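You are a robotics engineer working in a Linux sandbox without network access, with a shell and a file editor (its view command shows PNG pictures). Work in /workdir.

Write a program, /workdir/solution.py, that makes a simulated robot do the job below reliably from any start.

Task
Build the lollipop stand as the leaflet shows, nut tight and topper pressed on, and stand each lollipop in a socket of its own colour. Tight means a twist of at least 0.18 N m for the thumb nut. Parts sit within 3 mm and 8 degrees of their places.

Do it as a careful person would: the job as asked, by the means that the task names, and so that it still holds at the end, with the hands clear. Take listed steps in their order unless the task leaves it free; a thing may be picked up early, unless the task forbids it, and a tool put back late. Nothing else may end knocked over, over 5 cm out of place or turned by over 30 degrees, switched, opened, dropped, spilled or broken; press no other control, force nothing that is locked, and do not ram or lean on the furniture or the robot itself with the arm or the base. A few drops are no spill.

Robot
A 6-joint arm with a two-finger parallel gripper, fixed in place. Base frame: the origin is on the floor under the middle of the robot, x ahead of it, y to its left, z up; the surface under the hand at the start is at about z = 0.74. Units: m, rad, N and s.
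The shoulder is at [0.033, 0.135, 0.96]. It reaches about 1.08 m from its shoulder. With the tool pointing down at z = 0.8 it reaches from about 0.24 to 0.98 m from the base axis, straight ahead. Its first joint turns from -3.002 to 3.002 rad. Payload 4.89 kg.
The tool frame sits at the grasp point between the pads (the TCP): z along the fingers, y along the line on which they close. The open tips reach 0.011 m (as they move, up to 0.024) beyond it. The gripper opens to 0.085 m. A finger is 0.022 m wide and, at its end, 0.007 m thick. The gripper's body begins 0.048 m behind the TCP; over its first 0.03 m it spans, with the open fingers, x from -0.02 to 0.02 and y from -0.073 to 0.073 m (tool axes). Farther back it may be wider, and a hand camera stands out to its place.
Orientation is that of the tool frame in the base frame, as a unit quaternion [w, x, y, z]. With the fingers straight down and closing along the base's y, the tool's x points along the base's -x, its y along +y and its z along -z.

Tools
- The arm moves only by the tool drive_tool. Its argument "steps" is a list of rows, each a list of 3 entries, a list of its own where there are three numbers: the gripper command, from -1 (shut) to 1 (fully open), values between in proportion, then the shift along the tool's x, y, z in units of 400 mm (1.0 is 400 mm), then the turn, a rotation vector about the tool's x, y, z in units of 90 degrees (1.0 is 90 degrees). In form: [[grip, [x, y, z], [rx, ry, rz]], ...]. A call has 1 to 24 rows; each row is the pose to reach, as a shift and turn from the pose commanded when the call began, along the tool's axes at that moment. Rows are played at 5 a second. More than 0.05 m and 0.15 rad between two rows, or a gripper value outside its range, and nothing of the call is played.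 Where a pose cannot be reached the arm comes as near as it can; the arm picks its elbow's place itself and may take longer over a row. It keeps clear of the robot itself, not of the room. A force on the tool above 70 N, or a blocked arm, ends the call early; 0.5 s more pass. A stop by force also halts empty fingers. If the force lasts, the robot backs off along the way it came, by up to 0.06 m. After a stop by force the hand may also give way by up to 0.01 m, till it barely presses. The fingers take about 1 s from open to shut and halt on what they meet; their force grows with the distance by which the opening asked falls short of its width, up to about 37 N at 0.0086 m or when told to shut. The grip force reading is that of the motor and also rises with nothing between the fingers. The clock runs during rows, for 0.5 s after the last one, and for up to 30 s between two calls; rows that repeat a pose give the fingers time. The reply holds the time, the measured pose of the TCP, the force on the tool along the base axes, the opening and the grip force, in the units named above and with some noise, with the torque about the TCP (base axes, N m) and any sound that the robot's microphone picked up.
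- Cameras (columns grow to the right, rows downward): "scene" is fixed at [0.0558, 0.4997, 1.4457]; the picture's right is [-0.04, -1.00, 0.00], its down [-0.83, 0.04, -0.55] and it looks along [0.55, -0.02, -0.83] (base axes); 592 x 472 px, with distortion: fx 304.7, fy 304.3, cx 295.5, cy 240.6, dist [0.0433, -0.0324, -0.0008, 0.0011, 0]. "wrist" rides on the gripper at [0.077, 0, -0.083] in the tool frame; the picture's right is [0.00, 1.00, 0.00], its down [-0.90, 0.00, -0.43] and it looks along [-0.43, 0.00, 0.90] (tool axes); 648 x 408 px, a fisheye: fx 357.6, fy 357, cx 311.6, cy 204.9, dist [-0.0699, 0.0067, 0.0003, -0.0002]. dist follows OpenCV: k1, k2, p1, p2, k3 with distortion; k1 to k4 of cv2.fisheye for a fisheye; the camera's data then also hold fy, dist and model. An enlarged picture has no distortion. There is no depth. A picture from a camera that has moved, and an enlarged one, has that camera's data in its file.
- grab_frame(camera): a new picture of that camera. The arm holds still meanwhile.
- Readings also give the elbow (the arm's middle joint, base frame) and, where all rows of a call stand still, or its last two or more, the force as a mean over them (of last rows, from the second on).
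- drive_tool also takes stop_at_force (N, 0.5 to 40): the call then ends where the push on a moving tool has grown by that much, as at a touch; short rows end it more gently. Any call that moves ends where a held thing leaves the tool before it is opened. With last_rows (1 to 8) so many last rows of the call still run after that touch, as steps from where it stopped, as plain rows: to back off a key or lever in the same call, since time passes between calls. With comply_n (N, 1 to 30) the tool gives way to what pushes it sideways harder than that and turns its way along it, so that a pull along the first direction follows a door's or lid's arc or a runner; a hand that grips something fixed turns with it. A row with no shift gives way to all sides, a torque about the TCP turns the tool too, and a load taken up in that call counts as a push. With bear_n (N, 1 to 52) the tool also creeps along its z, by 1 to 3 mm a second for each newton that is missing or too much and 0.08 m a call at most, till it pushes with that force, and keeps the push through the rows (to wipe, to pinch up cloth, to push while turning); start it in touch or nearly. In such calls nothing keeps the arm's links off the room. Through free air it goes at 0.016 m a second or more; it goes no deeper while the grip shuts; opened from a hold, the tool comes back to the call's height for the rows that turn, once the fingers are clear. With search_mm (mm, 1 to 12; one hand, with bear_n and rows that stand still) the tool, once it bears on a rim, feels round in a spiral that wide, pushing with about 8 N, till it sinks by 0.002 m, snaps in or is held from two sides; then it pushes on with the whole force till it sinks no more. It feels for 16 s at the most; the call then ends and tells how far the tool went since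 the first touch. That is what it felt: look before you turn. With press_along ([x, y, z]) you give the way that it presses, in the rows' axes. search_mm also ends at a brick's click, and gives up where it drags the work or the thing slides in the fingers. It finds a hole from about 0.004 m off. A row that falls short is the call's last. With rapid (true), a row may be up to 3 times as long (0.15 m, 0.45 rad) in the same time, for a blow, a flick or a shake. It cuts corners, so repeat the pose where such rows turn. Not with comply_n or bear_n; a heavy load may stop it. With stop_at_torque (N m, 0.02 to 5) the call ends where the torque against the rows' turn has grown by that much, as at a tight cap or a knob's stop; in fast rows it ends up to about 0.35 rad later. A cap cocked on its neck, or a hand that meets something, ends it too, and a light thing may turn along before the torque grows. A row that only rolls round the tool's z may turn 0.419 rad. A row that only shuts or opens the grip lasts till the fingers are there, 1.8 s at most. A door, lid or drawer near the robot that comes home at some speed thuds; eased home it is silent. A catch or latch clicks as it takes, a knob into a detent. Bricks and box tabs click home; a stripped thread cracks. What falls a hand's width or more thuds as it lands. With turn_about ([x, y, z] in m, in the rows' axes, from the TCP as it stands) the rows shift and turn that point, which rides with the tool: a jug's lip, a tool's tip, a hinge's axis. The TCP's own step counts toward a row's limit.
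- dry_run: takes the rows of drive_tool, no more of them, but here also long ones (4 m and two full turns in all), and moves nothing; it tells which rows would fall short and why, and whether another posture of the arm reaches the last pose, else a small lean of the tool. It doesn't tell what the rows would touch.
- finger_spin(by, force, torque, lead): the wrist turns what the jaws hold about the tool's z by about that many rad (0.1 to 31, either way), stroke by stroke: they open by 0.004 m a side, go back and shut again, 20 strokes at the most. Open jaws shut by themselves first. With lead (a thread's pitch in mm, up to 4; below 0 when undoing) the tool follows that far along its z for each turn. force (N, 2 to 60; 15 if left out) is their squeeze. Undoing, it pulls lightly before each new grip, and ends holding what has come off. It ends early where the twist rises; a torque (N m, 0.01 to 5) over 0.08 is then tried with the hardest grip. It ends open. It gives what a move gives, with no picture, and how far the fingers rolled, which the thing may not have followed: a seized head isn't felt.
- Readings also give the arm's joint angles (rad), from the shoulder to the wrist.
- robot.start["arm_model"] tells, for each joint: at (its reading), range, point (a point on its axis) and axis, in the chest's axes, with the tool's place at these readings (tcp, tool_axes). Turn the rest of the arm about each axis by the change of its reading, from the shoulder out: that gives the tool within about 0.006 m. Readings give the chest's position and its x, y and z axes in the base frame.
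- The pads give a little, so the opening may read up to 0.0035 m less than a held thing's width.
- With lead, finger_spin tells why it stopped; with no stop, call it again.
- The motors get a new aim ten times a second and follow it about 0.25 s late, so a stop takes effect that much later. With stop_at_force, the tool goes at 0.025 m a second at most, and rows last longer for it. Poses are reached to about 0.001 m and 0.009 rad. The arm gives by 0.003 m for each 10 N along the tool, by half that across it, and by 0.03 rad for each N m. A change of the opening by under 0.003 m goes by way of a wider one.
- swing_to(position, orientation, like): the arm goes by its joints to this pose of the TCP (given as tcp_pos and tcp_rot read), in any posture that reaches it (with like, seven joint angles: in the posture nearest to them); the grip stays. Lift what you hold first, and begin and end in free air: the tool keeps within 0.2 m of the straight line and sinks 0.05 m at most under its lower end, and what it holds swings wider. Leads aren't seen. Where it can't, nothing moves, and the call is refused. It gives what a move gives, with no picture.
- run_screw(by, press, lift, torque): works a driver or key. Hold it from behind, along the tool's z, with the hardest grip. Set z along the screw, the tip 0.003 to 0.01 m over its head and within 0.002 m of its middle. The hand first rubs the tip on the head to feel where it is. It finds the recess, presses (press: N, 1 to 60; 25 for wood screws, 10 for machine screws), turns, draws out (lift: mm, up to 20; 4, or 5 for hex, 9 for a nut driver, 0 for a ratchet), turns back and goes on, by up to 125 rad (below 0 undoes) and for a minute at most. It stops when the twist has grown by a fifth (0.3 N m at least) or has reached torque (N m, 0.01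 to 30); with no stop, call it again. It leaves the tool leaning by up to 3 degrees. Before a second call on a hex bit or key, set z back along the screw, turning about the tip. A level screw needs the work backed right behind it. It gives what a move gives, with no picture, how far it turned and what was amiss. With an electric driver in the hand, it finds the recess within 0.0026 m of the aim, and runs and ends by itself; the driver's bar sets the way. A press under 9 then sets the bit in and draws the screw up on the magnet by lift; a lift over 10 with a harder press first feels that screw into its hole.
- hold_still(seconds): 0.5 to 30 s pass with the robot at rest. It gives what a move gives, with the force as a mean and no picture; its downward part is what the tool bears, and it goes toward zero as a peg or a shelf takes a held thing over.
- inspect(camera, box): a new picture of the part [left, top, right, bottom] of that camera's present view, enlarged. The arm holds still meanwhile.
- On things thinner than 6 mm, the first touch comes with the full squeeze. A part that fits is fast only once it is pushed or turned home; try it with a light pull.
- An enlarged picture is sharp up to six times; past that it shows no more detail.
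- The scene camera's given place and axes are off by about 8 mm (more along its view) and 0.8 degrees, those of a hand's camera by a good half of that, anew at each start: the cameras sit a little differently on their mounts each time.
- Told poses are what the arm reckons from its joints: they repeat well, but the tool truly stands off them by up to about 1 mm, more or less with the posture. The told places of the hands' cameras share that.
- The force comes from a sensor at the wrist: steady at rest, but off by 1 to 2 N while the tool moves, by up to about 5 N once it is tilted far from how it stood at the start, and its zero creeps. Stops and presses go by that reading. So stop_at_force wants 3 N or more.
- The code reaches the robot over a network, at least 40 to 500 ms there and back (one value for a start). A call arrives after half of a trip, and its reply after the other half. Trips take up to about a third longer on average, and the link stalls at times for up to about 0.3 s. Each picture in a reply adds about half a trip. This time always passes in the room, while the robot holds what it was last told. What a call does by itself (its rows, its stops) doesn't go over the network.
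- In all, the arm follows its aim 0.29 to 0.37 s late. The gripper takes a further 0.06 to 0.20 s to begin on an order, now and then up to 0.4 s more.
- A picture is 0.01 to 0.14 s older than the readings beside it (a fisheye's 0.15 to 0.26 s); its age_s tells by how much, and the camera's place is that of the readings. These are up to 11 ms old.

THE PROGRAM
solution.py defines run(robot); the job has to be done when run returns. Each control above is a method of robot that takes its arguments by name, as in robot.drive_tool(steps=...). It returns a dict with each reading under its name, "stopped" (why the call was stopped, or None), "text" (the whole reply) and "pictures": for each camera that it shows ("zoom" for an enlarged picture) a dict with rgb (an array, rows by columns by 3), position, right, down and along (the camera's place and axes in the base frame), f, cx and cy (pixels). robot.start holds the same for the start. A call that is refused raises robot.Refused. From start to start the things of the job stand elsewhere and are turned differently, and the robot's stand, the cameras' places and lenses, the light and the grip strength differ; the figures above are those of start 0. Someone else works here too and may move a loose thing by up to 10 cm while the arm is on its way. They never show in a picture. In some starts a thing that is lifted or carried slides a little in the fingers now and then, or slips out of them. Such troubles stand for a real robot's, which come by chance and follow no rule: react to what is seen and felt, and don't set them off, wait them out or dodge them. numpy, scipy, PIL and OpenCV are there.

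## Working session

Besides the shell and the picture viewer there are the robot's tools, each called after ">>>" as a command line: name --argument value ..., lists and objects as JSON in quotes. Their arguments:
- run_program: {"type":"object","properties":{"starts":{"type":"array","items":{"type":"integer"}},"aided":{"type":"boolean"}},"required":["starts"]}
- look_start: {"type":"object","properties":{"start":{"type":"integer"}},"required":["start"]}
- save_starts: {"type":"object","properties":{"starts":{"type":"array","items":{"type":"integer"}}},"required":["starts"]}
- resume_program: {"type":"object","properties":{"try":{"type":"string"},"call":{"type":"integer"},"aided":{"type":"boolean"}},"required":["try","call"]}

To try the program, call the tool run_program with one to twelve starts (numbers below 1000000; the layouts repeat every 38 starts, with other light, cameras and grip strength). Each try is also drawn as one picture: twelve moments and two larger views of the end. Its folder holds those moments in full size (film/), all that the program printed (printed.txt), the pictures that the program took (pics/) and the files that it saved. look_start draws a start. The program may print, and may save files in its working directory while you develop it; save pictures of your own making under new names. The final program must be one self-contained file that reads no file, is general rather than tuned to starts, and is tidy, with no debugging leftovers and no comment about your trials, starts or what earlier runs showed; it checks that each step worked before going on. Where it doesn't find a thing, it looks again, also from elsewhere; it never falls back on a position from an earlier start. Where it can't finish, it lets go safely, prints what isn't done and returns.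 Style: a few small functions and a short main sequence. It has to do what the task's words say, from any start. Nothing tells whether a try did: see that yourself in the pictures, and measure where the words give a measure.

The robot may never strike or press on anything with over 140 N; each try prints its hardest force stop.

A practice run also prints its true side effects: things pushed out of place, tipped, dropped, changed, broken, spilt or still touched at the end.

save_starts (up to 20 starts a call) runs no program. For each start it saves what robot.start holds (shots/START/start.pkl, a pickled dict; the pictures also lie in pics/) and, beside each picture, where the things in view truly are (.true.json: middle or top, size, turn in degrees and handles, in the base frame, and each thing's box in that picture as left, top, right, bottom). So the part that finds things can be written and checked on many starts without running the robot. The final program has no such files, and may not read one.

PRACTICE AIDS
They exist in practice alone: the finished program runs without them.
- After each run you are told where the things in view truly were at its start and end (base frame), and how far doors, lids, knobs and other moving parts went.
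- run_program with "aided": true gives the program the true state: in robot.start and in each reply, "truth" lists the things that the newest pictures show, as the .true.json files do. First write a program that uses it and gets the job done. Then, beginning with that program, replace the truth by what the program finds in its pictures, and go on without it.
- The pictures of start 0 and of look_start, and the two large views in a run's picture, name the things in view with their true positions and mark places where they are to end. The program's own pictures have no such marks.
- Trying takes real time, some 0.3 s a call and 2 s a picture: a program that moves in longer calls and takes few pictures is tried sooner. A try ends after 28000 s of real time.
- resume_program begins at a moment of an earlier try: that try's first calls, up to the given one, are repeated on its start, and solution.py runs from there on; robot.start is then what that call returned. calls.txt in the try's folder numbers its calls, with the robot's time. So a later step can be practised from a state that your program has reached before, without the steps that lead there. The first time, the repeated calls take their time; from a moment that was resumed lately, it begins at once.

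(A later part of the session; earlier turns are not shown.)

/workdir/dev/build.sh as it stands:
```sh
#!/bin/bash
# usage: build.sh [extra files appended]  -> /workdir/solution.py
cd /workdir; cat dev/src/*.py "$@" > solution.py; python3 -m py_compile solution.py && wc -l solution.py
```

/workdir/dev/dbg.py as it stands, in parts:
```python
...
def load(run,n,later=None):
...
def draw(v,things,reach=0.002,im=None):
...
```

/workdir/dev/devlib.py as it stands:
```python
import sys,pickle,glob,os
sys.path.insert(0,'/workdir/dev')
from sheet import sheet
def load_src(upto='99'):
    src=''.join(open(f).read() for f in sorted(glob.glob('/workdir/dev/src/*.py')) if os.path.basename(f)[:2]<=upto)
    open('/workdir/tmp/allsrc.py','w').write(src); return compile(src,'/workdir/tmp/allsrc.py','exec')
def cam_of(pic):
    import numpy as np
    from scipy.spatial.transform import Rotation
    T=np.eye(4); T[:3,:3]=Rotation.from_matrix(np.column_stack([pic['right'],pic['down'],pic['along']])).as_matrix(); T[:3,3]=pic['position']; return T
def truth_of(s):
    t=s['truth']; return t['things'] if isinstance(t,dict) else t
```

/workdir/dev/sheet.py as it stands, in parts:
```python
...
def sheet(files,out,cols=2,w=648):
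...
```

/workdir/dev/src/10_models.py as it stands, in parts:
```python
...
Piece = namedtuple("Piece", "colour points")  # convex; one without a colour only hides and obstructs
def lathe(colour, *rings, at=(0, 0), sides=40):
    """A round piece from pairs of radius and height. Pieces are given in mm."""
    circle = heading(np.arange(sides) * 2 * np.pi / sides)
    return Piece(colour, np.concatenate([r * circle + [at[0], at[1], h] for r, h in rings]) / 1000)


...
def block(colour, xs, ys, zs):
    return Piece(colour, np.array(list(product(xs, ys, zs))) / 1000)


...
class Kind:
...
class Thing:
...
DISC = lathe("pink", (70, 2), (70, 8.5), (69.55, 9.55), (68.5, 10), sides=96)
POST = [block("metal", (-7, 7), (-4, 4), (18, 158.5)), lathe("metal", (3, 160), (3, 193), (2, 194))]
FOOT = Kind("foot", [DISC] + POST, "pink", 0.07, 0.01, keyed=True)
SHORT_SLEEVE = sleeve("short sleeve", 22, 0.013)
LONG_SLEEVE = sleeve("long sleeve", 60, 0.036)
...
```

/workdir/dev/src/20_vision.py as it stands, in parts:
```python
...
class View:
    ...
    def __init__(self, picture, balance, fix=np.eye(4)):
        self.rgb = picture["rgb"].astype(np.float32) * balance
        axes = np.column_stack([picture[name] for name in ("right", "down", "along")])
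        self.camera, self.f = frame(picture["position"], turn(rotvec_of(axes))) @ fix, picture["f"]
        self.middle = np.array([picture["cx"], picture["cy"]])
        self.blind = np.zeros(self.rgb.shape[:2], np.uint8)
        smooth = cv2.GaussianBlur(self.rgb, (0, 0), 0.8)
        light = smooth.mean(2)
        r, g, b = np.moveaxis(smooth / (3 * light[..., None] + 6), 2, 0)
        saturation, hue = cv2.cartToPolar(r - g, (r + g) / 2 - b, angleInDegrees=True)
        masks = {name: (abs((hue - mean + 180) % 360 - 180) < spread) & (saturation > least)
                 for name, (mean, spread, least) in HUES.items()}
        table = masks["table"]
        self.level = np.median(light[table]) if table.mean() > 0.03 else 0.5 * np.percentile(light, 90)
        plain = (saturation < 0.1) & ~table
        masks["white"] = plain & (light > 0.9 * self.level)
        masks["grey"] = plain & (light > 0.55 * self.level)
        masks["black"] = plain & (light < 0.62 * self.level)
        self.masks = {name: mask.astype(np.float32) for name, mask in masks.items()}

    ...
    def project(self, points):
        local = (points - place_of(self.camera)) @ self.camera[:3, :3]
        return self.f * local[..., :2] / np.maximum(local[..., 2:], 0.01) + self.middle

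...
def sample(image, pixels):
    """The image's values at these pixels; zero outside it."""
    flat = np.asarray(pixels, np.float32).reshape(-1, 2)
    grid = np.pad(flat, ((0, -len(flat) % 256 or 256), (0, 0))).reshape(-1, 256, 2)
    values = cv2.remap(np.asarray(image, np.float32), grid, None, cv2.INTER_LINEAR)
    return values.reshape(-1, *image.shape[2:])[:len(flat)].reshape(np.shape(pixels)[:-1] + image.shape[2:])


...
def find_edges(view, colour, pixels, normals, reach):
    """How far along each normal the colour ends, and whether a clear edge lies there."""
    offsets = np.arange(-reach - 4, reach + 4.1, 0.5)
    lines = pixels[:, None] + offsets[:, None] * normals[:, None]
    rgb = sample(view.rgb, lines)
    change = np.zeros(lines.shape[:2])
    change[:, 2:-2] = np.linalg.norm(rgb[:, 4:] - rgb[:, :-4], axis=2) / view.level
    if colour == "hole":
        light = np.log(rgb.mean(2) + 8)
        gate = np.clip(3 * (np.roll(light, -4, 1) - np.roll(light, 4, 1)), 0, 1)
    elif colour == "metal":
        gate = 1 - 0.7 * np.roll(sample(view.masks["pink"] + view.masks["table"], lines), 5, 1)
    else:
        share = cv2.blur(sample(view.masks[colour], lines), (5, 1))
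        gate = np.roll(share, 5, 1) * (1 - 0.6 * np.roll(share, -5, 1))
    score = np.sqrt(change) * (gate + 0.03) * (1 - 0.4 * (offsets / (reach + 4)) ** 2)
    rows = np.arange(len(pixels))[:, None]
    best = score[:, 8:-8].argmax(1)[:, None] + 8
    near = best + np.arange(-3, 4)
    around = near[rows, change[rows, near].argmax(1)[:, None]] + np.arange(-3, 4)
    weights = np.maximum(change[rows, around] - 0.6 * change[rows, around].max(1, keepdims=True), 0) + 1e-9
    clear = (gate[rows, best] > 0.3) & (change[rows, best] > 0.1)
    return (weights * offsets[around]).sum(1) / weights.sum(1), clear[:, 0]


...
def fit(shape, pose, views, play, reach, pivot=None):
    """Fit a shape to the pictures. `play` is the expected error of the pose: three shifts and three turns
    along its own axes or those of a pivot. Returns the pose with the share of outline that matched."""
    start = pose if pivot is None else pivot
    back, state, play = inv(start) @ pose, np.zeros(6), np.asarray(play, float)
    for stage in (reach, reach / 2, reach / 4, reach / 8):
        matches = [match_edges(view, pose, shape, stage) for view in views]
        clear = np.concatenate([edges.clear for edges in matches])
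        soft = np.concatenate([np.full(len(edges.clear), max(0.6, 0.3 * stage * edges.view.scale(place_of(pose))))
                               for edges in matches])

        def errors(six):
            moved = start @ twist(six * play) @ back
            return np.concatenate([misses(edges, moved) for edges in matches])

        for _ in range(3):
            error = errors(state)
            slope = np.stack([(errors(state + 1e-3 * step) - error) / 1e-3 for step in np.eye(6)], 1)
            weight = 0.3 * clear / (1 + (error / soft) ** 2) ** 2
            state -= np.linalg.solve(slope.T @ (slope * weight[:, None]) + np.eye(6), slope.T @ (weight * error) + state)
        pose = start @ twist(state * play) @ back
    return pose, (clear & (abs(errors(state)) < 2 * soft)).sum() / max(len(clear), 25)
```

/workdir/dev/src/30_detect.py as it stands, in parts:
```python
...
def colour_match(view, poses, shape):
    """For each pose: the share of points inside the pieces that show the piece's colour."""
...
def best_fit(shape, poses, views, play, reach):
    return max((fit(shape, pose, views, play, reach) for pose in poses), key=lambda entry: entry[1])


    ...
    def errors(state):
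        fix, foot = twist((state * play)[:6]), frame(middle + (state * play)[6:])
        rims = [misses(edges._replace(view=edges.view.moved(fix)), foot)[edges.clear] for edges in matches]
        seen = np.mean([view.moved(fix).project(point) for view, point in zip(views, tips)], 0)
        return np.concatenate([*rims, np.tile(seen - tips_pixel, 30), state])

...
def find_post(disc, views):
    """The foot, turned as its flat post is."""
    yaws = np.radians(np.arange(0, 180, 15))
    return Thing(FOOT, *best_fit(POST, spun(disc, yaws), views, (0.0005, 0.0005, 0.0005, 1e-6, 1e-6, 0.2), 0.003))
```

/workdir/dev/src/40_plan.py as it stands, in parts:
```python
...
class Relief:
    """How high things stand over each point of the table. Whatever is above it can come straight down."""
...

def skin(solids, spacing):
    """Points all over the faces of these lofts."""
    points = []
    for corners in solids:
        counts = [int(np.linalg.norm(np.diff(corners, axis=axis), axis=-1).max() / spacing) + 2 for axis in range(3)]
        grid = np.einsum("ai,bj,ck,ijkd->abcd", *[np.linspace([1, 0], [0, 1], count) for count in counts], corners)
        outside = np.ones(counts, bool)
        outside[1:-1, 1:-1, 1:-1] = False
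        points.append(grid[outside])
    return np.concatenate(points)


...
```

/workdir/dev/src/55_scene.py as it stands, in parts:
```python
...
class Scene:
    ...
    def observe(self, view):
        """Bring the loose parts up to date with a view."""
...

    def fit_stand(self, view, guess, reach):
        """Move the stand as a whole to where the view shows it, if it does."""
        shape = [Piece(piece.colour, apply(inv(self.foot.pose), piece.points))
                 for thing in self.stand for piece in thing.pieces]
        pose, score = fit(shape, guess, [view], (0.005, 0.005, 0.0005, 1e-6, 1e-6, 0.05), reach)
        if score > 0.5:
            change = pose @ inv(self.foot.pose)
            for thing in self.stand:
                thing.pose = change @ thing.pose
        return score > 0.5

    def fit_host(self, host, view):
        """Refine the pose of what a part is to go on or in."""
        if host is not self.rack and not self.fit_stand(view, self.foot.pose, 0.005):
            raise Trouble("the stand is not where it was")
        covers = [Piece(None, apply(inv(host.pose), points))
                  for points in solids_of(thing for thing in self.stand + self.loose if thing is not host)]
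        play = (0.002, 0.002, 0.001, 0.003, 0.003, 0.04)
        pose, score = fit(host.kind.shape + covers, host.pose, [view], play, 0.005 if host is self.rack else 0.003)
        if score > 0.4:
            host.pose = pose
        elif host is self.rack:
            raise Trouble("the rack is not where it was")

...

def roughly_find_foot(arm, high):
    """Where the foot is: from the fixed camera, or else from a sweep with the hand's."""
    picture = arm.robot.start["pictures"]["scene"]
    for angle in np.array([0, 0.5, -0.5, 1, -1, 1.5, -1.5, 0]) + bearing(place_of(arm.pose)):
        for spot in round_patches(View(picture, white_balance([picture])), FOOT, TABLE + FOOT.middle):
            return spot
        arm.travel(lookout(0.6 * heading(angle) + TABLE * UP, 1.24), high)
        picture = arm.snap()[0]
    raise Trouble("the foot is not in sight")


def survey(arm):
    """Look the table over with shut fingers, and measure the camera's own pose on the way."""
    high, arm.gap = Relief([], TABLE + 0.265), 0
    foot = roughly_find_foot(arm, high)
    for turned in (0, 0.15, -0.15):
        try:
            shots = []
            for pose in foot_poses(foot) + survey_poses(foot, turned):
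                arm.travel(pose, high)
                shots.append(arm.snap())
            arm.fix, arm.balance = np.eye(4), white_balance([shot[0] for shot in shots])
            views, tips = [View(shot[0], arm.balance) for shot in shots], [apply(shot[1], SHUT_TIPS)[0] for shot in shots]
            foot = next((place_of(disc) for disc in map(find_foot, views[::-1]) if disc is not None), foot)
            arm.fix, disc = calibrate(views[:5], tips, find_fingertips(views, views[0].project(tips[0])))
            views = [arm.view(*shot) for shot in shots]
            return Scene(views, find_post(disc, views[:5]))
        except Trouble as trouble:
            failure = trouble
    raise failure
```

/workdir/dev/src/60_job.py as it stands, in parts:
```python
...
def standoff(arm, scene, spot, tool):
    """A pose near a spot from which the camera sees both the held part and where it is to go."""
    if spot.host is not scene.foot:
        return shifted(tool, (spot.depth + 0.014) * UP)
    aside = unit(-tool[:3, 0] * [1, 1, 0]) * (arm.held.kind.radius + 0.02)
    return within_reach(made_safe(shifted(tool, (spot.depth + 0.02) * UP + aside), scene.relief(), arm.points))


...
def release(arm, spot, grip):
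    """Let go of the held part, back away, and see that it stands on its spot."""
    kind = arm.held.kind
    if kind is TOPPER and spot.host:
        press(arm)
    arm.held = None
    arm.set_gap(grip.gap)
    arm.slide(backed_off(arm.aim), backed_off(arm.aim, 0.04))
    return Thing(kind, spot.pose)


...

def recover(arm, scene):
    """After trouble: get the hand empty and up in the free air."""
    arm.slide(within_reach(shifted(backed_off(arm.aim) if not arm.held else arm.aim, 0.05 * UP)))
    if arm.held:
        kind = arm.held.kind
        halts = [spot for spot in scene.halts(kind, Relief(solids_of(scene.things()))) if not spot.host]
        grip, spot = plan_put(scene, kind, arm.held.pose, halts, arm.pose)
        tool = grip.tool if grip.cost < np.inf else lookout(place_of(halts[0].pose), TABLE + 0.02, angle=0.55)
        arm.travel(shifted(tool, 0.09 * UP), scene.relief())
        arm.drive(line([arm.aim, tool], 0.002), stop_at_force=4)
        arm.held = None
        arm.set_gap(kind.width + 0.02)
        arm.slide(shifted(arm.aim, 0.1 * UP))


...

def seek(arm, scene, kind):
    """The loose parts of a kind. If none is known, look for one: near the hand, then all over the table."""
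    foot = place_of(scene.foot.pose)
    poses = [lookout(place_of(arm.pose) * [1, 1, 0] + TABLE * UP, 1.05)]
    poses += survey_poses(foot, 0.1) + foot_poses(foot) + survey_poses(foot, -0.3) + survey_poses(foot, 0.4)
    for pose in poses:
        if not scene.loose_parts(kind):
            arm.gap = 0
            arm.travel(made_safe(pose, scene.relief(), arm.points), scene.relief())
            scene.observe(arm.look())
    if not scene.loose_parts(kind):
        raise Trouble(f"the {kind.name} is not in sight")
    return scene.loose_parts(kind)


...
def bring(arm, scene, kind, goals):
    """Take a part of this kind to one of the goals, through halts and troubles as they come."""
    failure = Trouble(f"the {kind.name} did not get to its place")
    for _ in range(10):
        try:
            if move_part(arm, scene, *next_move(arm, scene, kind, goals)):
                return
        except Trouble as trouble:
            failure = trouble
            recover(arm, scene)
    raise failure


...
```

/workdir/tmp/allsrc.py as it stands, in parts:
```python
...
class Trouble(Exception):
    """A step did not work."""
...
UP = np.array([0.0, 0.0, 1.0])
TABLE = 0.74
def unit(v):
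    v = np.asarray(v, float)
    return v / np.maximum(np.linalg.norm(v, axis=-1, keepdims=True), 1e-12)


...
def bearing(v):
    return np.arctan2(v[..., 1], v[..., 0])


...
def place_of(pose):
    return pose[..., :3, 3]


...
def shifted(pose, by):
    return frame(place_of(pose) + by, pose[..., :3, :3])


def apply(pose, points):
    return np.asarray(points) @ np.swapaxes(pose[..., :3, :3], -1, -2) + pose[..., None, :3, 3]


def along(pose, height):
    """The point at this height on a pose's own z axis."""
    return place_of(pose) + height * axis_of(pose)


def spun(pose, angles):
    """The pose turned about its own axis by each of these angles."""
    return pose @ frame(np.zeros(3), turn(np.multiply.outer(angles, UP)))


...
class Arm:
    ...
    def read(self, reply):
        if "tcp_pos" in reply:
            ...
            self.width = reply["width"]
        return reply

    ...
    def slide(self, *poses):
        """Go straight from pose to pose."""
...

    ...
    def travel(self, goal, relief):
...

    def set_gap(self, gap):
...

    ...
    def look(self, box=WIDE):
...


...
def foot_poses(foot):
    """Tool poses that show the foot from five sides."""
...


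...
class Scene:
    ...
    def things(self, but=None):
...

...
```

View /workdir/tmp/a.png

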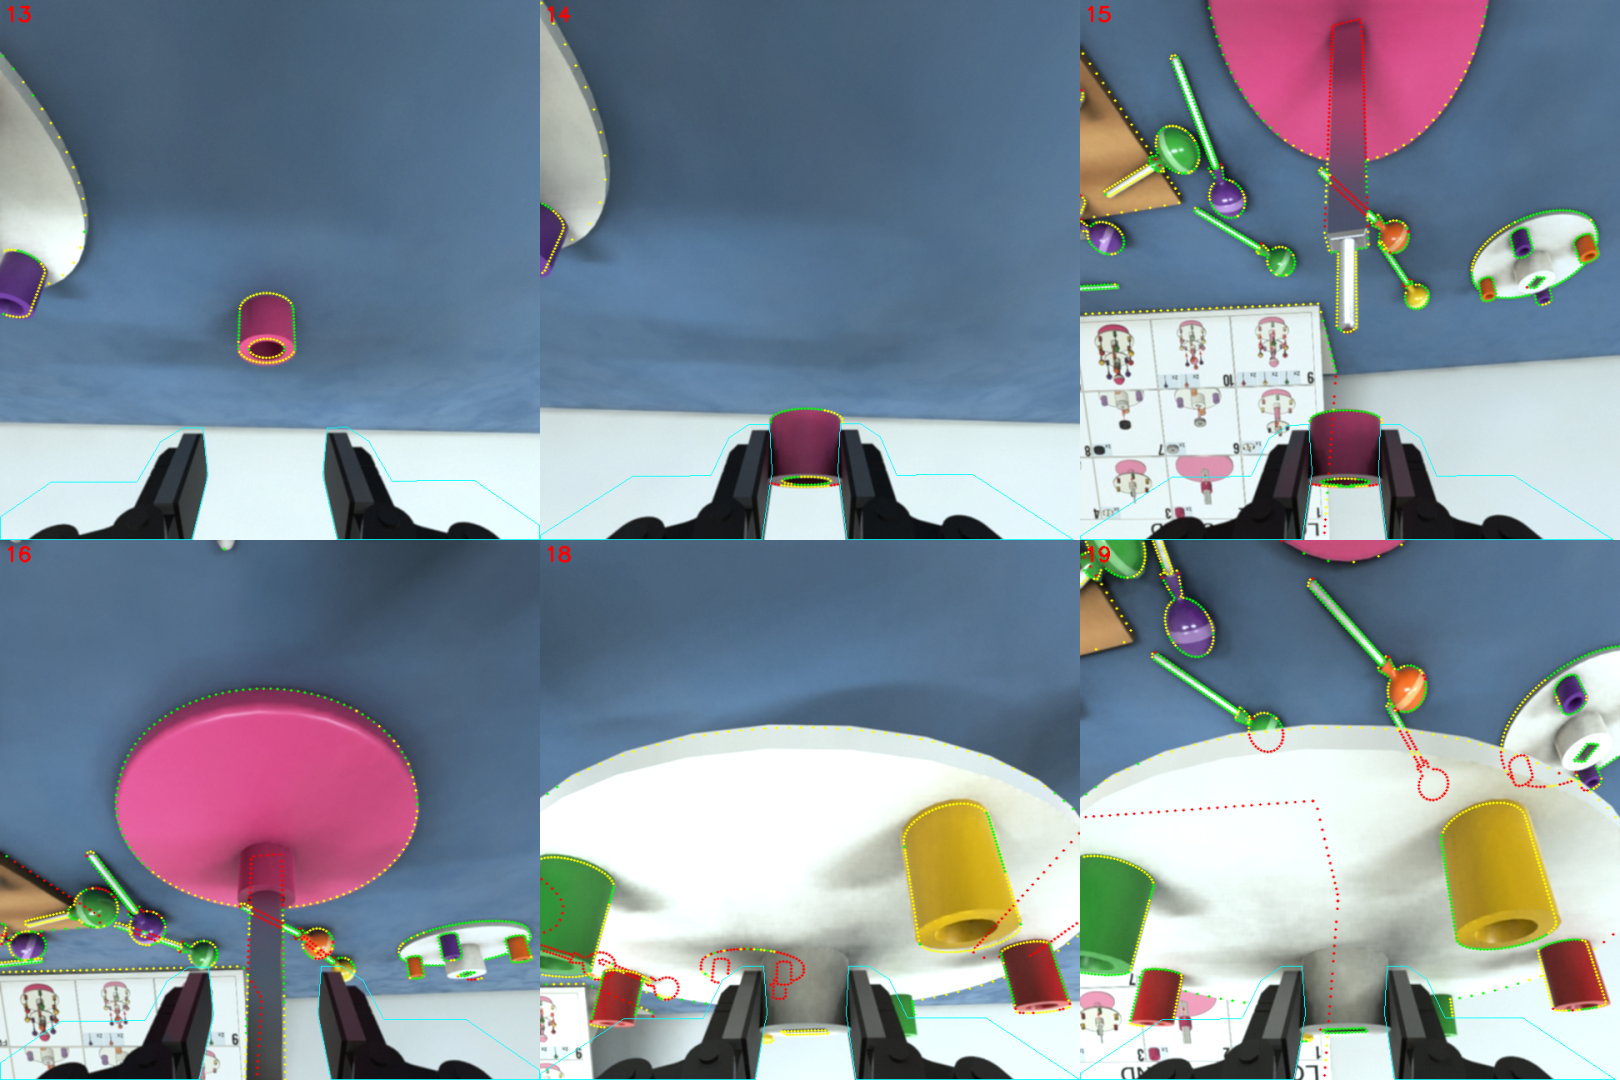

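```bash
cd /workdir; python3 - <<'E'
def sub(p,*pairs):
    p='dev/src/'+p; s=open(p).read()
    for a,b in pairs:
        assert a in s,(p,a)
        s=s.replace(a,b)
    open(p,'w').write(s)
sub('10_models.py',('''POST = [block("metal", (-7, 7), (-4, 4), (18, 158.5)), lathe("metal", (3, 160), (3, 193), (2, 194))]
FOOT = Kind("foot", [DISC] + POST, "pink", 0.07, 0.01, keyed=True)
''','''POST = block("metal", (-7, 7), (-4, 4), (18, 158.5))
STUD = lathe("metal", (3, 160), (3, 193), (2, 194))
FOOT = Kind("foot", [DISC, Piece(None, POST.points), STUD], "pink", 0.07, 0.01, keyed=True)
'''))
sub('20_vision.py',('for stage in (reach, reach / 2, reach / 4, reach / 8):','for stage in np.geomspace(reach, 0.001, 4):'),
 ('return pose, (clear & (abs(errors(state)) < 2 * soft)).sum() / max(len(clear), 25)','return pose, float((clear & (abs(errors(state)) < 2 * soft)).sum() / max(len(clear), 25))'))
sub('30_detect.py',('best_fit(POST, spun','best_fit([POST, STUD], spun'))
sub('55_scene.py',('''    def fit_stand(self, view, guess, reach):
        """Move the stand as a whole to where the view shows it, if it does."""
        shape = [Piece(piece.colour, apply(inv(self.foot.pose), piece.points))
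                 for thing in self.stand for piece in thing.pieces]
        pose, score = fit(shape, guess, [view], (0.005, 0.005, 0.0005, 1e-6, 1e-6, 0.05), reach)
''','''    def stand_shape(self):
        return [Piece(piece.colour, apply(inv(self.foot.pose), piece.points))
                for thing in self.stand for piece in thing.pieces]

    def find_stand(self, views):
        """Find the stand, wherever it has been pushed."""
        if not self.fit_stand(views, self.foot.pose, 0.005):
            shifts = 0.008 * np.array(list(product(range(-15, 16), range(-15, 16), [0])))
            guesses = np.concatenate([shifted(pose, shifts) for pose in spun(self.foot.pose, np.arange(-9, 9) * np.pi / 18)])
            match = sum(colour_match(view, guesses, self.stand_shape()) for view in views)
            self.fit_stand(views, guesses[match.argmax()], 0.015)
            if not any(thing.kind.sockets for thing in self.stand):
                self.foot.pose = find_post(self.foot.pose, views).pose

    def fit_stand(self, views, guess, reach):
        """Move the stand as a whole to where the views show it, if they do."""
        pose, score = fit(self.stand_shape(), guess, views, (0.005, 0.005, 0.0005, 1e-6, 1e-6, 0.05), reach)
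'''),('self.fit_stand(view, self.foot.pose, 0.005)','self.fit_stand([view], self.foot.pose, 0.005)'),
('''    high, arm.gap = Relief([], TABLE + 0.265), 0
    foot = roughly_find_foot(arm, high)
''','''    arm.gap = 0
    foot = roughly_find_foot(arm)
'''),('roughly_find_foot(arm, high):','roughly_find_foot(arm):'),('1.24), high)','1.24), ALOFT)'),('arm.travel(pose, high)','arm.travel(pose, ALOFT)'))
sub('40_plan.py',('''def skin(solids, spacing):''','''ALOFT = Relief([], TABLE + 0.265)  # over everything that belongs on the table


def skin(solids, spacing):'''))
sub('60_job.py',('''    aside = unit(-tool[:3, 0] * [1, 1, 0]) * (arm.held.kind.radius + 0.02)
''','''    aside = unit(-tool[:3, 0] * [1, 1, 0]) * (0.015 if arm.held.kind.keyed else arm.held.kind.radius + 0.015)
'''),
('''        arm.held = None
        arm.set_gap(kind.width + 0.02)
        arm.slide(shifted(arm.aim, 0.1 * UP))
''','''        scene.loose.append(Thing(kind, arm.pose @ arm.held.pose))
        arm.held = None
        arm.set_gap(kind.width + 0.02)
        arm.slide(shifted(arm.aim, 0.1 * UP))
    views, arm.gap = [], 0
    for pose in foot_poses(place_of(scene.foot.pose))[1:4]:
        arm.travel(pose, ALOFT)
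        views.append(arm.look())
    scene.find_stand(views)
    for view in views:
        scene.observe(view)
'''),
('''    failure = Trouble(f"the {kind.name} did not get to its place")
    for _ in range(10):''','''    failure = "it was set down too often"
    for _ in range(TRIES):'''),('''            recover(arm, scene)
    raise failure''','''            recover(arm, scene)
    raise Trouble(f"the {kind.name} is not in its place: {failure}")'''),
('''def seek(arm''','''TRIES = 5


def seek(arm'''))
E
cp /dev/null dev/edit.py; cat > dev/edit.py <<'E'
def sub(p,*pairs):
    p='/workdir/dev/'+('' if p.startswith('x_') else 'src/')+p; s=open(p).read()
    for a,b in pairs:
        assert s.count(a)>=1,(p,a)
        s=s.replace(a,b)
    open(p,'w').write(s)
def cut(p,start,end,new):
    p='/workdir/dev/'+('' if p.startswith('x_') else 'src/')+p; s=open(p).read(); a=s.index(start); b=s.index(end,a+1) if end else len(s)
    open(p,'w').write(s[:a]+new+s[b:])
E
dev/build.sh dev/x_debug.py; cd dev; cat > t_post.py <<'E'
from dbg import *
run=sys.argv[1]; vs=[load(run,n,13) for n in range(1,6)]; sc=vs[0][1]; views=[v[2] for v in vs]
for y in range(0,180,15):
    p,s=fit([POST,STUD],spun(sc.foot.pose,np.radians(y)),views,(0.0005, 0.0005, 0.0005, 1e-6, 1e-6, 0.2),0.003); print(y,round(np.degrees(bearing(p[:3,0]))%180,1),round(s,2),end='; ')
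ims=[]
for v in views:
    c=v.project(along(sc.foot.pose,.12)).astype(int); im=np.clip(v.rgb*110/v.level,0,255).astype('u1')[:,:,::-1]
    ims.append(cv2.resize(np.pad(im,((60,60),(60,60),(0,0)))[c[1]:c[1]+120,c[0]:c[0]+120],None,fx=3,fy=3,interpolation=cv2.INTER_CUBIC))
sheet(ims,'../tmp/a.png',5,360)
E
python3 t_post.py 012
```

```text
1569 solution.py
0 135.5 0.33; 15 145.8 0.3; 30 166.1 0.21; 45 0.8 0.23; 60 17.5 0.23; 75 29.4 0.19; 90 43.1 0.17; 105 59.9 0.17; 120 80.2 0.22; 135 91.1 0.22; 150 107.8 0.24; 165 124.7 0.3; 
```

View /workdir/tmp/a.png

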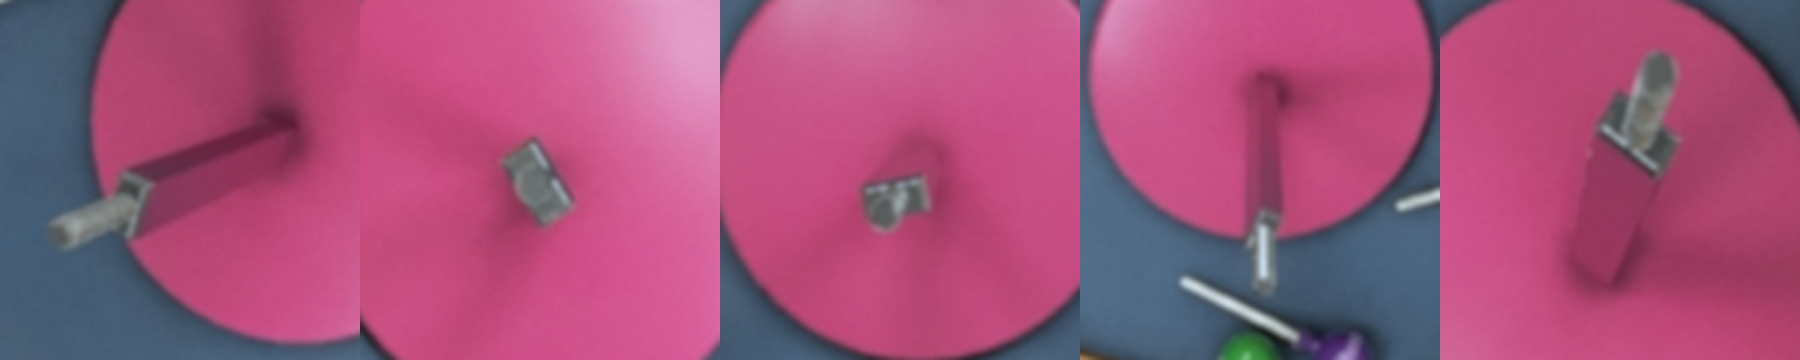

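```bash
cd /workdir/dev; python3 - <<'E'
from edit import *
sub('10_models.py',('''POST = block("metal", (-7, 7), (-4, 4), (18, 158.5))
STUD = lathe("metal", (3, 160), (3, 193), (2, 194))
FOOT = Kind("foot", [DISC, Piece(None, POST.points), STUD], "pink", 0.07, 0.01, keyed=True)
''','''POST_END = [block("metal", (-7, 7), (-4, 4), (158.5,)), lathe("metal", (3, 160), (3, 193), (2, 194))]
FOOT = Kind("foot", [DISC, block(None, (-7, 7), (-4, 4), (10, 160)), POST_END[1]], "pink", 0.07, 0.01, keyed=True)
'''))
sub('30_detect.py',('[POST, STUD]','POST_END'))
sub('20_vision.py',('''    elif colour == "metal":
        gate = 1 - 0.7 * np.roll(sample(view.masks["pink"] + view.masks["table"], lines), 5, 1)
''',''),('''        self.masks = {''','''        masks["metal"] = ~table & ~masks["pink"]
        self.masks = {'''))
E
sed -i 's/\[POST,STUD\]/POST_END/' t_post.py; python3 t_post.py 012; ./build.sh dev/x_debug.py
```

```text
0 135.0 0.69; 15 142.5 0.65; 30 162.4 0.46; 45 178.9 0.45; 60 13.5 0.35; 75 31.2 0.27; 90 44.5 0.28; 105 60.9 0.3; 120 82.9 0.42; 135 89.9 0.38; 150 107.6 0.46; 165 126.5 0.66; 1567 solution.py
```

>>> run_program --starts '[0,1]'

```text
start 0: the program ran to its end; ended at 748 s after 392 calls; force stops 0; side effects: none; picture: runs/013_start0/film.png
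truly, at the start (base frame, m): stand foot middle [0.552, 0.481, 0.837], turned -45.0 degrees; large tier middle [0.368, 0.63, 0.755], turned -41.0 degrees; small tier middle [0.584, 0.728, 0.755], turned -150.0 degrees; short sleeve middle [0.547, 0.86, 0.751], turned -29.0 degrees; long sleeve middle [0.41, 0.459, 0.77], turned -109.0 degrees; collar middle [0.242, 0.865, 0.744], turned -55.0 degrees; lollipop middle [0.788, 0.197, 0.752], turned 20.0 degrees; lollipop middle [0.67, 0.635, 0.748], turned 159.0 degrees; lollipop middle [0.72, 0.489, 0.748], turned -179.0 degrees; lollipop middle [0.895, 0.355, 0.748], turned 33.0 degrees; lollipop middle [0.436, 0.389, 0.748], turned -56.0 degrees; lollipop middle [0.696, 0.405, 0.752], turned -119.0 degrees; lollipop middle [0.658, 0.439, 0.748], turned 131.0 degrees; lollipop middle [0.633, 0.557, 0.748], turned 173.0 degrees; lollipop middle [0.78, 0.351, 0.752], turned 174.0 degrees; lollipop middle [0.502, 0.332, 0.748], turned 4.0 degrees
truly, at the end (base frame, m): stand foot middle [0.552, 0.481, 0.837], turned -45.0 degrees; large tier middle [0.552, 0.481, 0.795], turned -45.0 degrees; small tier middle [0.552, 0.481, 0.885], turned 134.0 degrees; collar middle [0.552, 0.481, 0.904], turned -91.0 degrees; lollipop middle [0.788, 0.197, 0.752], turned 20.0 degrees; lollipop middle [0.67, 0.635, 0.748], turned 159.0 degrees; lollipop middle [0.72, 0.489, 0.748], turned -179.0 degrees; lollipop middle [0.895, 0.355, 0.748], turned 33.0 degrees; lollipop middle [0.436, 0.389, 0.748], turned -56.0 degrees; lollipop middle [0.696, 0.405, 0.752], turned -119.0 degrees; lollipop middle [0.658, 0.439, 0.748], turned 131.0 degrees; lollipop middle [0.633, 0.557, 0.748], turned 173.0 degrees; lollipop middle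 [0.78, 0.351, 0.752], turned 174.0 degrees; lollipop middle [0.502, 0.332, 0.748], turned 4.0 degrees; thumb nut middle [0.32, 0.481, 0.747], turned 67.0 degrees; ball topper middle [0.233, 0.696, 0.786], turned 31.0 degrees
Not done: the thumb nut is not in its place: the thumb nut does not go into its place

start 1: the program ran to its end; ended at 424 s after 182 calls; force stops 0; side effects: none; picture: runs/013_start1/film.png
truly, at the start (base frame, m): stand foot middle [0.453, 0.401, 0.837], turned 125.0 degrees; large tier middle [0.301, 0.565, 0.755], turned 17.0 degrees; small tier middle [0.618, 0.821, 0.755], turned 8.0 degrees; short sleeve middle [0.137, 0.658, 0.751], turned 99.0 degrees; long sleeve middle [0.227, 0.875, 0.77], turned 177.0 degrees; collar middle [0.166, 0.856, 0.744], turned 34.0 degrees; lollipop middle [0.806, 0.402, 0.748], turned -123.0 degrees; lollipop middle [0.495, 0.625, 0.748], turned 100.0 degrees; lollipop middle [0.728, 0.378, 0.756], turned -174.0 degrees; lollipop middle [0.752, 0.509, 0.748], turned 11.0 degrees; lollipop middle [0.863, 0.372, 0.748], turned -166.0 degrees; lollipop middle [0.609, 0.23, 0.748], turned 2.0 degrees; lollipop middle [0.536, 0.292, 0.748], turned -94.0 degrees; lollipop middle [0.59, 0.543, 0.748], turned 134.0 degrees; lollipop middle [0.612, 0.467, 0.748], turned -10.0 degrees; lollipop middle [0.737, 0.213, 0.754], turned 124.0 degrees
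truly, at the end (base frame, m): stand foot middle [0.453, 0.401, 0.837], turned 125.0 degrees; large tier middle [0.453, 0.4, 0.795], turned -57.0 degrees; small tier middle [0.453, 0.4, 0.885], turned -57.0 degrees; collar middle [0.618, 0.088, 0.744], turned -50.0 degrees; lollipop middle [0.806, 0.402, 0.748], turned -123.0 degrees; lollipop middle [0.495, 0.625, 0.748], turned 100.0 degrees; lollipop middle [0.728, 0.378, 0.756], turned -174.0 degrees; lollipop middle [0.752, 0.509, 0.748], turned 11.0 degrees; lollipop middle [0.863, 0.372, 0.748], turned -166.0 degrees; lollipop middle [0.604, -0.016, 0.748], turned 3.0 degrees; lollipop middle [0.529, 0.196, 0.748], turned -162.0 degrees; lollipop middle [0.59, 0.543, 0.748], turned 134.0 degrees; lollipop middle [0.612, 0.467, 0.748], turned -10.0 degrees; lollipop middle [0.737, 0.213, 0.754], turned 124.0 degrees; thumb nut middle [0.165, 0.78, 0.747], turned -50.0 degrees; ball topper middle [0.455, 0.705, 0.778], turned 156.0 degrees
Not done: the collar is not in its place: there is no way to put the collar down
```

```bash
cd /workdir; cut -c1-200 runs/013_start0/log.txt | sed -n '8,62p'; echo; cut -c1-200 runs/013_start1/log.txt | sed -n '1p;8,75p' | grep -v "host\|confirm"
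```

```text
[  42   97.6]   #16 left short sleeve at goal s 0.79 from foot [-0.6  0.3 18. ] tilt 0.1
[  42   97.6] PICK large tier [368. 629. 745.] cost 2.9 gap 50 lean [40. -0.] goals 1 halts 0 0.1s
[  44  102.3]   #17 confirm large tier s 0.95 moved [ 0.1  1.2 -0.1] tilt 0
[  49  111.6]   #18 hold s [0.82] grip [ 1.4  0.2 13.3] lean [39.7 -0.1] tip moved [ 0.5 -0.3  0.1] w 31.5
[  51  114.9]   #19 hold s [0.83] grip [ 1.3 -0.  13.6] lean [39.8 -0.1] tip moved [-0.1 -0.2  0.3] w 31.5
[  51  114.9]        host foot [-0.4  0.6  0.2] turn [ 0.  -0.  -0.1] s [0.82, 1.0]
[  55  129.2]    lower on foot short -0.5 raised 0.0 side [0.  0.1]
[  58  132.3]   #20 left large tier at goal s 0.93 from foot [ 0.2  0.1 39.9] tilt 0.1
[  58  132.3] PICK long sleeve [410. 458. 770.] cost 1.6 gap 45 lean [30.  0.] goals 1 halts 0 0.1s
[  60  135.9]   #21 confirm long sleeve s 0.98 moved [-0.3  0.9 -0.3] tilt 0
[  65  145.2]   #22 hold s [1.0] grip [-0.3  0.2 12.9] lean [30.2 -0.4] tip moved [ 0.1 -0.2  0.1] w 26.8
[  67  148.3]   #23 hold s [1.0] grip [-0.5 -0.2 13. ] lean [30.2 -0.4] tip moved [-0.2 -0.4  0.1] w 26.8
[  67  148.3]        host foot [ 0.1 -0.4 -0.2] turn [-0.  -0.   0.2] s [0.85, 0.6]
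[  71  161.3]    lower on foot short -0.0 raised 0.0 side [-0.1  0. ]
[  74  164.5]   #24 left long sleeve at goal s 0.82 from foot [ 0.1  0.4 69.7] tilt 0.1
[  74  164.5] PICK small tier [585. 727. 745.] cost 1.7 gap 50 lean [10.  0.] goals 1 halts 0 0.1s
[  76  169.4]   #25 confirm small tier s 0.85 moved [-0.1  0.4 -0.1] tilt 0
[  81  178.8]   #26 hold s [0.95] grip [-0.2  0.2 13.1] lean [10.   0.3] tip moved [-0.4  0.3  0.2] w 31.9
[  83  182.8]   #27 hold s [0.96] grip [-0.4 -0.1 13.3] lean [10.   0.1] tip moved [-0.2 -0.4  0.2] w 31.9
[  83  182.8]        host foot [-0.2  0.   0.1] turn [ 0.  -0.  -0.1] s [0.9, 0.0]
[  86  192.5]    lower on foot short -0.3 raised 0.0 side [0.4 0.4]
[  89  195.8]   #28 left small tier at goal s 0.88 from foot [  0.2   0.  130. ] tilt 0.2
[  89  195.8] PICK collar [242. 863. 744.] cost 1.2 gap 46 lean [10.  0.] goals 1 halts 0 0.1s
[  91  200.4]   #29 confirm collar s 0.67 moved [0.4 1.1 0. ] tilt 0
[  96  209.7]   #30 hold s [0.74, 0.74, 0.74, 0.74, 0.63, 0.73, 0.05, 0.73] grip [ 1.5 -0.  20.7] lean [ 9.9 -0.2] tip moved [ 0.1 -0.8  0.3] w 26.8
[  98  214.2]   #31 hold s [0.9] grip [ 1.6  0.  20.5] lean [ 9.9 -0.2] tip moved [ 0.1  0.1 -0.2] w 26.8
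[  98  214.2]        host foot [-0.2 -0.3  0.1] turn [ 0. -0. -0.] s [0.86, 0.78]
[ 100  220.6]    lower on foot short -0.3 raised 0.2 side [0.3 0.7]
[ 103  223.8]   #32 left collar at goal s 0.55 from foot [  0.5   0.4 159.9] tilt 0.1
[ 103  223.8] PICK thumb nut [231. 528. 747.] cost 0.8 gap 48 lean [0. 0.] goals 1 halts 0 0.1s
[ 105  227.8]   #33 confirm thumb nut s 0.71 moved [-0.7  0.2 -0.1] tilt 0
[ 110  237.2]   #34 hold s [0.61, 0.61, 0.61, 0.61, 0.61, 0.61, 0.22, 0.61] grip [-0.6 -0.3 17.2] lean [0.2 0.1] tip moved [-0.3 -0.8  0.4] w 29.3
[ 112  241.1]   #35 hold s [0.6, 0.93] grip [-5.9 -0.2 22.5] lean [-3.7  0.2] tip moved [-5.9  0.2  5.2] w 29.3
[ 112  241.1]        host foot [-0.1  0.1 -0.1] turn [ 0.  -0.   0.1] s [0.82, 0.64]
[ 114  246.0]     drive_tool STOP stopped in row 12: the force on the tool changed by as much as was asked; the commanded pose now lies on the row's line, as far along as the tool got [] F [0.2, -0.1,
[ 114  246.0]    lower on foot short 14.4 raised 0.0 side [0.4 0.8]
[ 117  248.8]   #36 hold s [0.91] grip [-5.6 -0.3 22.7] lean [-3.7  0.2] tip moved [ 0.3 -0.1  0.3] w 29.3
[ 117  248.8]        host foot [-0.3 -0.4  0.2] turn [-0. -0.  0.] s [0.81, 0.56]
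[ 119  253.8]     drive_tool STOP stopped in row 12: the force on the tool changed by as much as was asked; the commanded pose now lies on the row's line, as far along as the tool got [] F [-0.1, -0.4
[ 119  253.8]    lower on foot short 13.8 raised 0.0 side [0.1 0. ]
[ 122  256.6]   #37 hold s [0.9] grip [-5.4 -0.3 23.1] lean [-3.7  0.3] tip moved [ 0.2 -0.   0.3] w 29.3
[ 122  256.6]        host foot [-0.2  0.  -0.1] turn [-0. -0. -0.] s [0.82, 0.56]
[ 124  261.6]     drive_tool STOP stopped in row 12: the force on the tool changed by as much as was asked; the commanded pose now lies on the row's line, as far along as the tool got [] F [-0.2, -0.1
[ 124  261.6]    lower on foot short 13.9 raised 0.0 side [ 0.3 -0.1]
[ 127  264.5]   #38 hold s [0.94] grip [-5.6 -0.4 22.6] lean [-3.8  0.3] tip moved [-0.3 -0.1 -0.5] w 28.9
[ 127  264.5]        host foot [0.3 0.  0.2] turn [ 0. -0.  0.] s [0.83, 0.56]
[ 129  269.5]     drive_tool STOP stopped in row 12: the force on the tool changed by as much as was asked; the commanded pose now lies on the row's line, as far along as the tool got [] F [-0.5, -0.1
[ 129  269.5]    lower on foot short 13.9 raised 0.0 side [-0.1  0.6]
[ 132  272.3]   #39 hold s [0.94] grip [-5.4 -0.4 22.5] lean [-3.8  0.4] tip moved [ 0.2  0.  -0.1] w 28.9
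[ 132  272.3]        host foot [-0.1 -0.1  0. ] turn [ 0. -0. -0.] s [0.81, 0.56]
[ 134  277.3]     drive_tool STOP stopped in row 12: the force on the tool changed by as much as was asked; the commanded pose now lies on the row's line, as far along as the tool got [] F [-0.6, 0.0,
[ 134  277.3]    lower on foot short 14.1 raised 0.0 side [0.6 0.3]
[ 137  280.1]   #40 hold s [0.91] grip [-5.5 -0.4 22.5] lean [-3.8  0.4] tip moved [-0.1  0.   0. ] w 28.9
[ 137  280.1]        host foot [-0.2  0.   0. ] turn [-0.  0. -0.] s [0.81, 0.56]
[ 139  285.0]     drive_tool STOP stopped in row 12: the force on the tool changed by as much as was asked; the commanded pose now lies on the row's line, as far along as the tool got [] F [-0.3, 0.2,

[  25   52.7] scene: foot [452.2 400.9 738.2] yaw 124.0 0.72 fixtures [0.76, 0.59, 0.69] loose 17 [('small tier', 0.73)] fix [-3.3  1.4 -8.7] [ 0.2  0.6 -0.3]
[  38  102.2]    lower on foot short 0.5 raised 0.0 side [-0.2 -0.2]
[  41  106.1]   #16 left short sleeve at goal s 1.00 from foot [ 0.2 -0.1 18.1] tilt 0.1
[  41  106.1] PICK purple lollipop [502. 293. 752.] cost 5.8 gap 45 lean [80. -0.] goals 0 halts 22 0.5s
[  49  126.2]   #18 hold s [0.91] grip [-0.2  0.6 13. ] lean [81.  -0.2] tip moved [-0.2  0.2 -0.9] w 25.6
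[  51  130.8]   #19 hold s [0.9] grip [ 0.4  0.1 12.8] lean [81.7 -0.2] tip moved [ 0.8 -0.4 -1.1] w 25.6
[  53  135.3]    lower on table short -0.7 raised 0.0 side [-0.1  0.4]
[  56  139.1]   #20 left purple lollipop at halt s 0.87 from foot [  91.4 -247.4    0. ] tilt 81.1
[  56  139.1] PICK large tier [300. 565. 745.] cost 3.7 gap 50 lean [40. -0.] goals 1 halts 0 0.1s
[  63  155.0]   #22 hold s [0.79, 0.8, 0.25, 0.45, 0.32, 0.13, 0.15, 0.11] grip [ 0.2  0.2 12.8] lean [40.1  0.1] tip moved [ 0.  -0.1  0.1] w 31.6
[  65  160.0]   #23 hold s [0.78, 0.81, 0.21, 0.46, 0.26, 0.13, 0.25, 0.1] grip [ 0.  -0.2 12.9] lean [40.1  0.1] tip moved [-0.2 -0.3  0.1] w 31.6
[  69  175.8]    lower on foot short 0.4 raised 0.0 side [-0.1 -0. ]
[  72  179.4]   #24 left large tier at goal s 0.91 from foot [-0.3 -0.6 40.2] tilt 0.2
[  72  179.4] PICK long sleeve [225. 875. 770.] cost 2.6 gap 45 lean [30. -0.] goals 1 halts 0 0.1s
[  74  185.5]   #25 observe: gone [] new [('thumb nut', array([165., 780., 747.]), 0.75)]
[  79  196.1]   #26 hold s [0.99] grip [-0.6 -0.3 13.2] lean [29.9  0.1] tip moved [-0.2 -0.4  0.5] w 26.4
[  81  201.1]   #27 hold s [0.99] grip [-0.7  0.1 13. ] lean [30.   0.2] tip moved [-0.   0.4 -0.2] w 26.4
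[  85  215.7]    lower on foot short -0.1 raised 0.0 side [ 0.1 -0.2]
[  88  219.4]   #28 left long sleeve at goal s 0.88 from foot [ 0.1  0.1 70. ] tilt 0.1
[  88  219.4] PICK small tier [616. 821. 744.] cost 3.4 gap 50 lean [30. -0.] goals 1 halts 0 0.1s
[  95  235.4]   #30 hold s [0.96] grip [-0.4 -0.3 12.6] lean [30.1 -0.2] tip moved [-0.  -0.7  0. ] w 32.0
[  97  240.3]   #31 hold s [0.97] grip [-0.4 -0.2 12.9] lean [30.3 -0.2] tip moved [0.  0.1 0.3] w 32.0
[ 100  251.2]    lower on foot short 0.4 raised 0.0 side [-0.3  0.1]
[ 103  254.9]   #32 left small tier at goal s 0.99 from foot [ -0.1  -0.1 130.3] tilt 0.2
[ 103  254.9] PICK collar [164. 855. 744.] cost 1.5 gap 46 lean [ 0. -0.] goals 1 halts 0 0.1s
[ 110  271.2]   #34 hold s [0.61, 0.59, 0.75, 0.6, 0.69, 0.61, 0.64, 0.53] grip [-5.4  0.2 22.6] lean [15.5 -0.2] tip moved [-3.8  0.8  2.7] w 27.2
[ 112  276.4]   #35 hold s [0.71, 0.73, 0.76, 0.73, 0.76, 0.77, 0.82] grip [ 1.2 -0.6 18.8] lean [102.5  -0.2] tip moved [ 10.8  -0.8 -10.9] w 27.2
[ 112  276.4] !! TROUBLE there is no way to put the collar down
[ 117  294.8]     drive_tool STOP stopped in row 6: the force on the tool changed by as much as was asked; the commanded pose now lies on the row's line, as far along as the tool got [] F [-0.4, -0.8,
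[ 126  313.7] PICK green lollipop [608. 196. 751.] cost 5.5 gap 45 lean [80.  0.] goals 0 halts 22 0.5s
[ 133  332.3]   #40 hold s [0.89] grip [-0.3  0.1 13.2] lean [79.9 -0.1] tip moved [-0.2  0.4 -1.3] w 25.6
[ 135  336.3]   #41 hold s [0.87] grip [-0.4  0.1 13.7] lean [80.5 -0.2] tip moved [ 0.  -0.1 -0.3] w 25.6
[ 137  340.8]    lower on table short -0.7 raised 0.0 side [0.5 0.1]
[ 140  344.5]   #42 left green lollipop at halt s 0.87 from foot [ 150.7 -370.     0.3] tilt 81.6
[ 140  344.5] PICK green lollipop [604. -50. 752.] cost 4.5 gap 45 lean [80.  0.] goals 0 halts 22 0.5s
[ 147  359.8]   #44 hold s [0.91] grip [-0.2 -0.  13.8] lean [80.5 -0.1] tip moved [-0.1  0.1 -1.1] w 25.6
[ 149  362.6]   #45 hold s [0.89] grip [-0.2  0.1 13.5] lean [80.4 -0.1] tip moved [-0.1  0.2 -0.1] w 25.6
[ 151  367.1]    lower on table short -1.2 raised 0.0 side [ 0.2 -0.2]
[ 154  370.8]   #46 left green lollipop at halt s 0.89 from foot [ 150.4 -370.     0.4] tilt 81.8
[ 154  370.8] PICK green lollipop [604. -50. 751.] cost 4.5 gap 45 lean [80.  0.] goals 0 halts 22 0.5s
[ 161  385.9]   #48 hold s [0.9] grip [ 0.3 -0.1 13.9] lean [80.4  0.1] tip moved [ 0.   0.3 -0.9] w 25.6
[ 163  388.8]   #49 hold s [0.88] grip [ 0.2 -0.  13.8] lean [81.2  0.1] tip moved [ 0.1  0.1 -1.2] w 25.6
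[ 165  393.2]    lower on table short -0.5 raised -0.0 side [-0.4 -0. ]
[ 168  397.0]   #50 left green lollipop at halt s 0.90 from foot [ 150.2 -369.8    0.2] tilt 81.5
[ 168  397.0] PICK green lollipop [603. -49. 752.] cost 4.5 gap 45 lean [80.  0.] goals 0 halts 22 0.5s
[ 175  412.0]   #52 hold s [0.9] grip [ 0.4 -0.4 13.4] lean [80.5  0.2] tip moved [ 0.4 -0.2 -1.6] w 25.6
[ 177  414.9]   #53 hold s [0.88] grip [ 0.4 -0.1 12.8] lean [80.3  0.2] tip moved [-0.1  0.3 -0.3] w 25.6
[ 179  419.7]     drive_tool STOP stopped in row 5: the force on the tool changed by as much as was asked; the commanded pose now lies on the row's line, as far along as the tool got [] F [-1.0, -0.3,
[ 179  419.7]    lower on table short -1.2 raised 0.0 side [-0.1  0.1]
[ 182  423.4]   #54 left green lollipop at halt s 0.87 from foot [ 150.6 -370.3    0.6] tilt 81.8
[ 182  423.4] !! TROUBLE the collar is not in its place: there is no way to put the collar down
[ 182  423.4] END real 408s cpu 30s pictures 54
```

```bash
cd /workdir/dev; cat >> dbg.py <<'E'
E
python3 - <<'E'
from dbg import *
ims=[]
for run,n in [('013_start0',33),('013_start0',34),('013_start0',35),('013_start0',31),('013_start1',33),('013_start1',34),('013_start1',35),('013_start0',32)]:
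    arm,sc,v=load(run,n); th=sc.things()+([Thing(arm.held.kind,arm.pose@arm.held.pose)] if arm.held else [])
    im=draw(v,th)[330:648,165:483]; cv2.putText(im,str(n),(5,25),0,.8,(0,0,255),2); ims.append(cv2.resize(im,None,fx=1.5,fy=1.5,interpolation=cv2.INTER_CUBIC))
sheet(ims,'../tmp/a.png',4,477)
E
```

```text
(no output)
```

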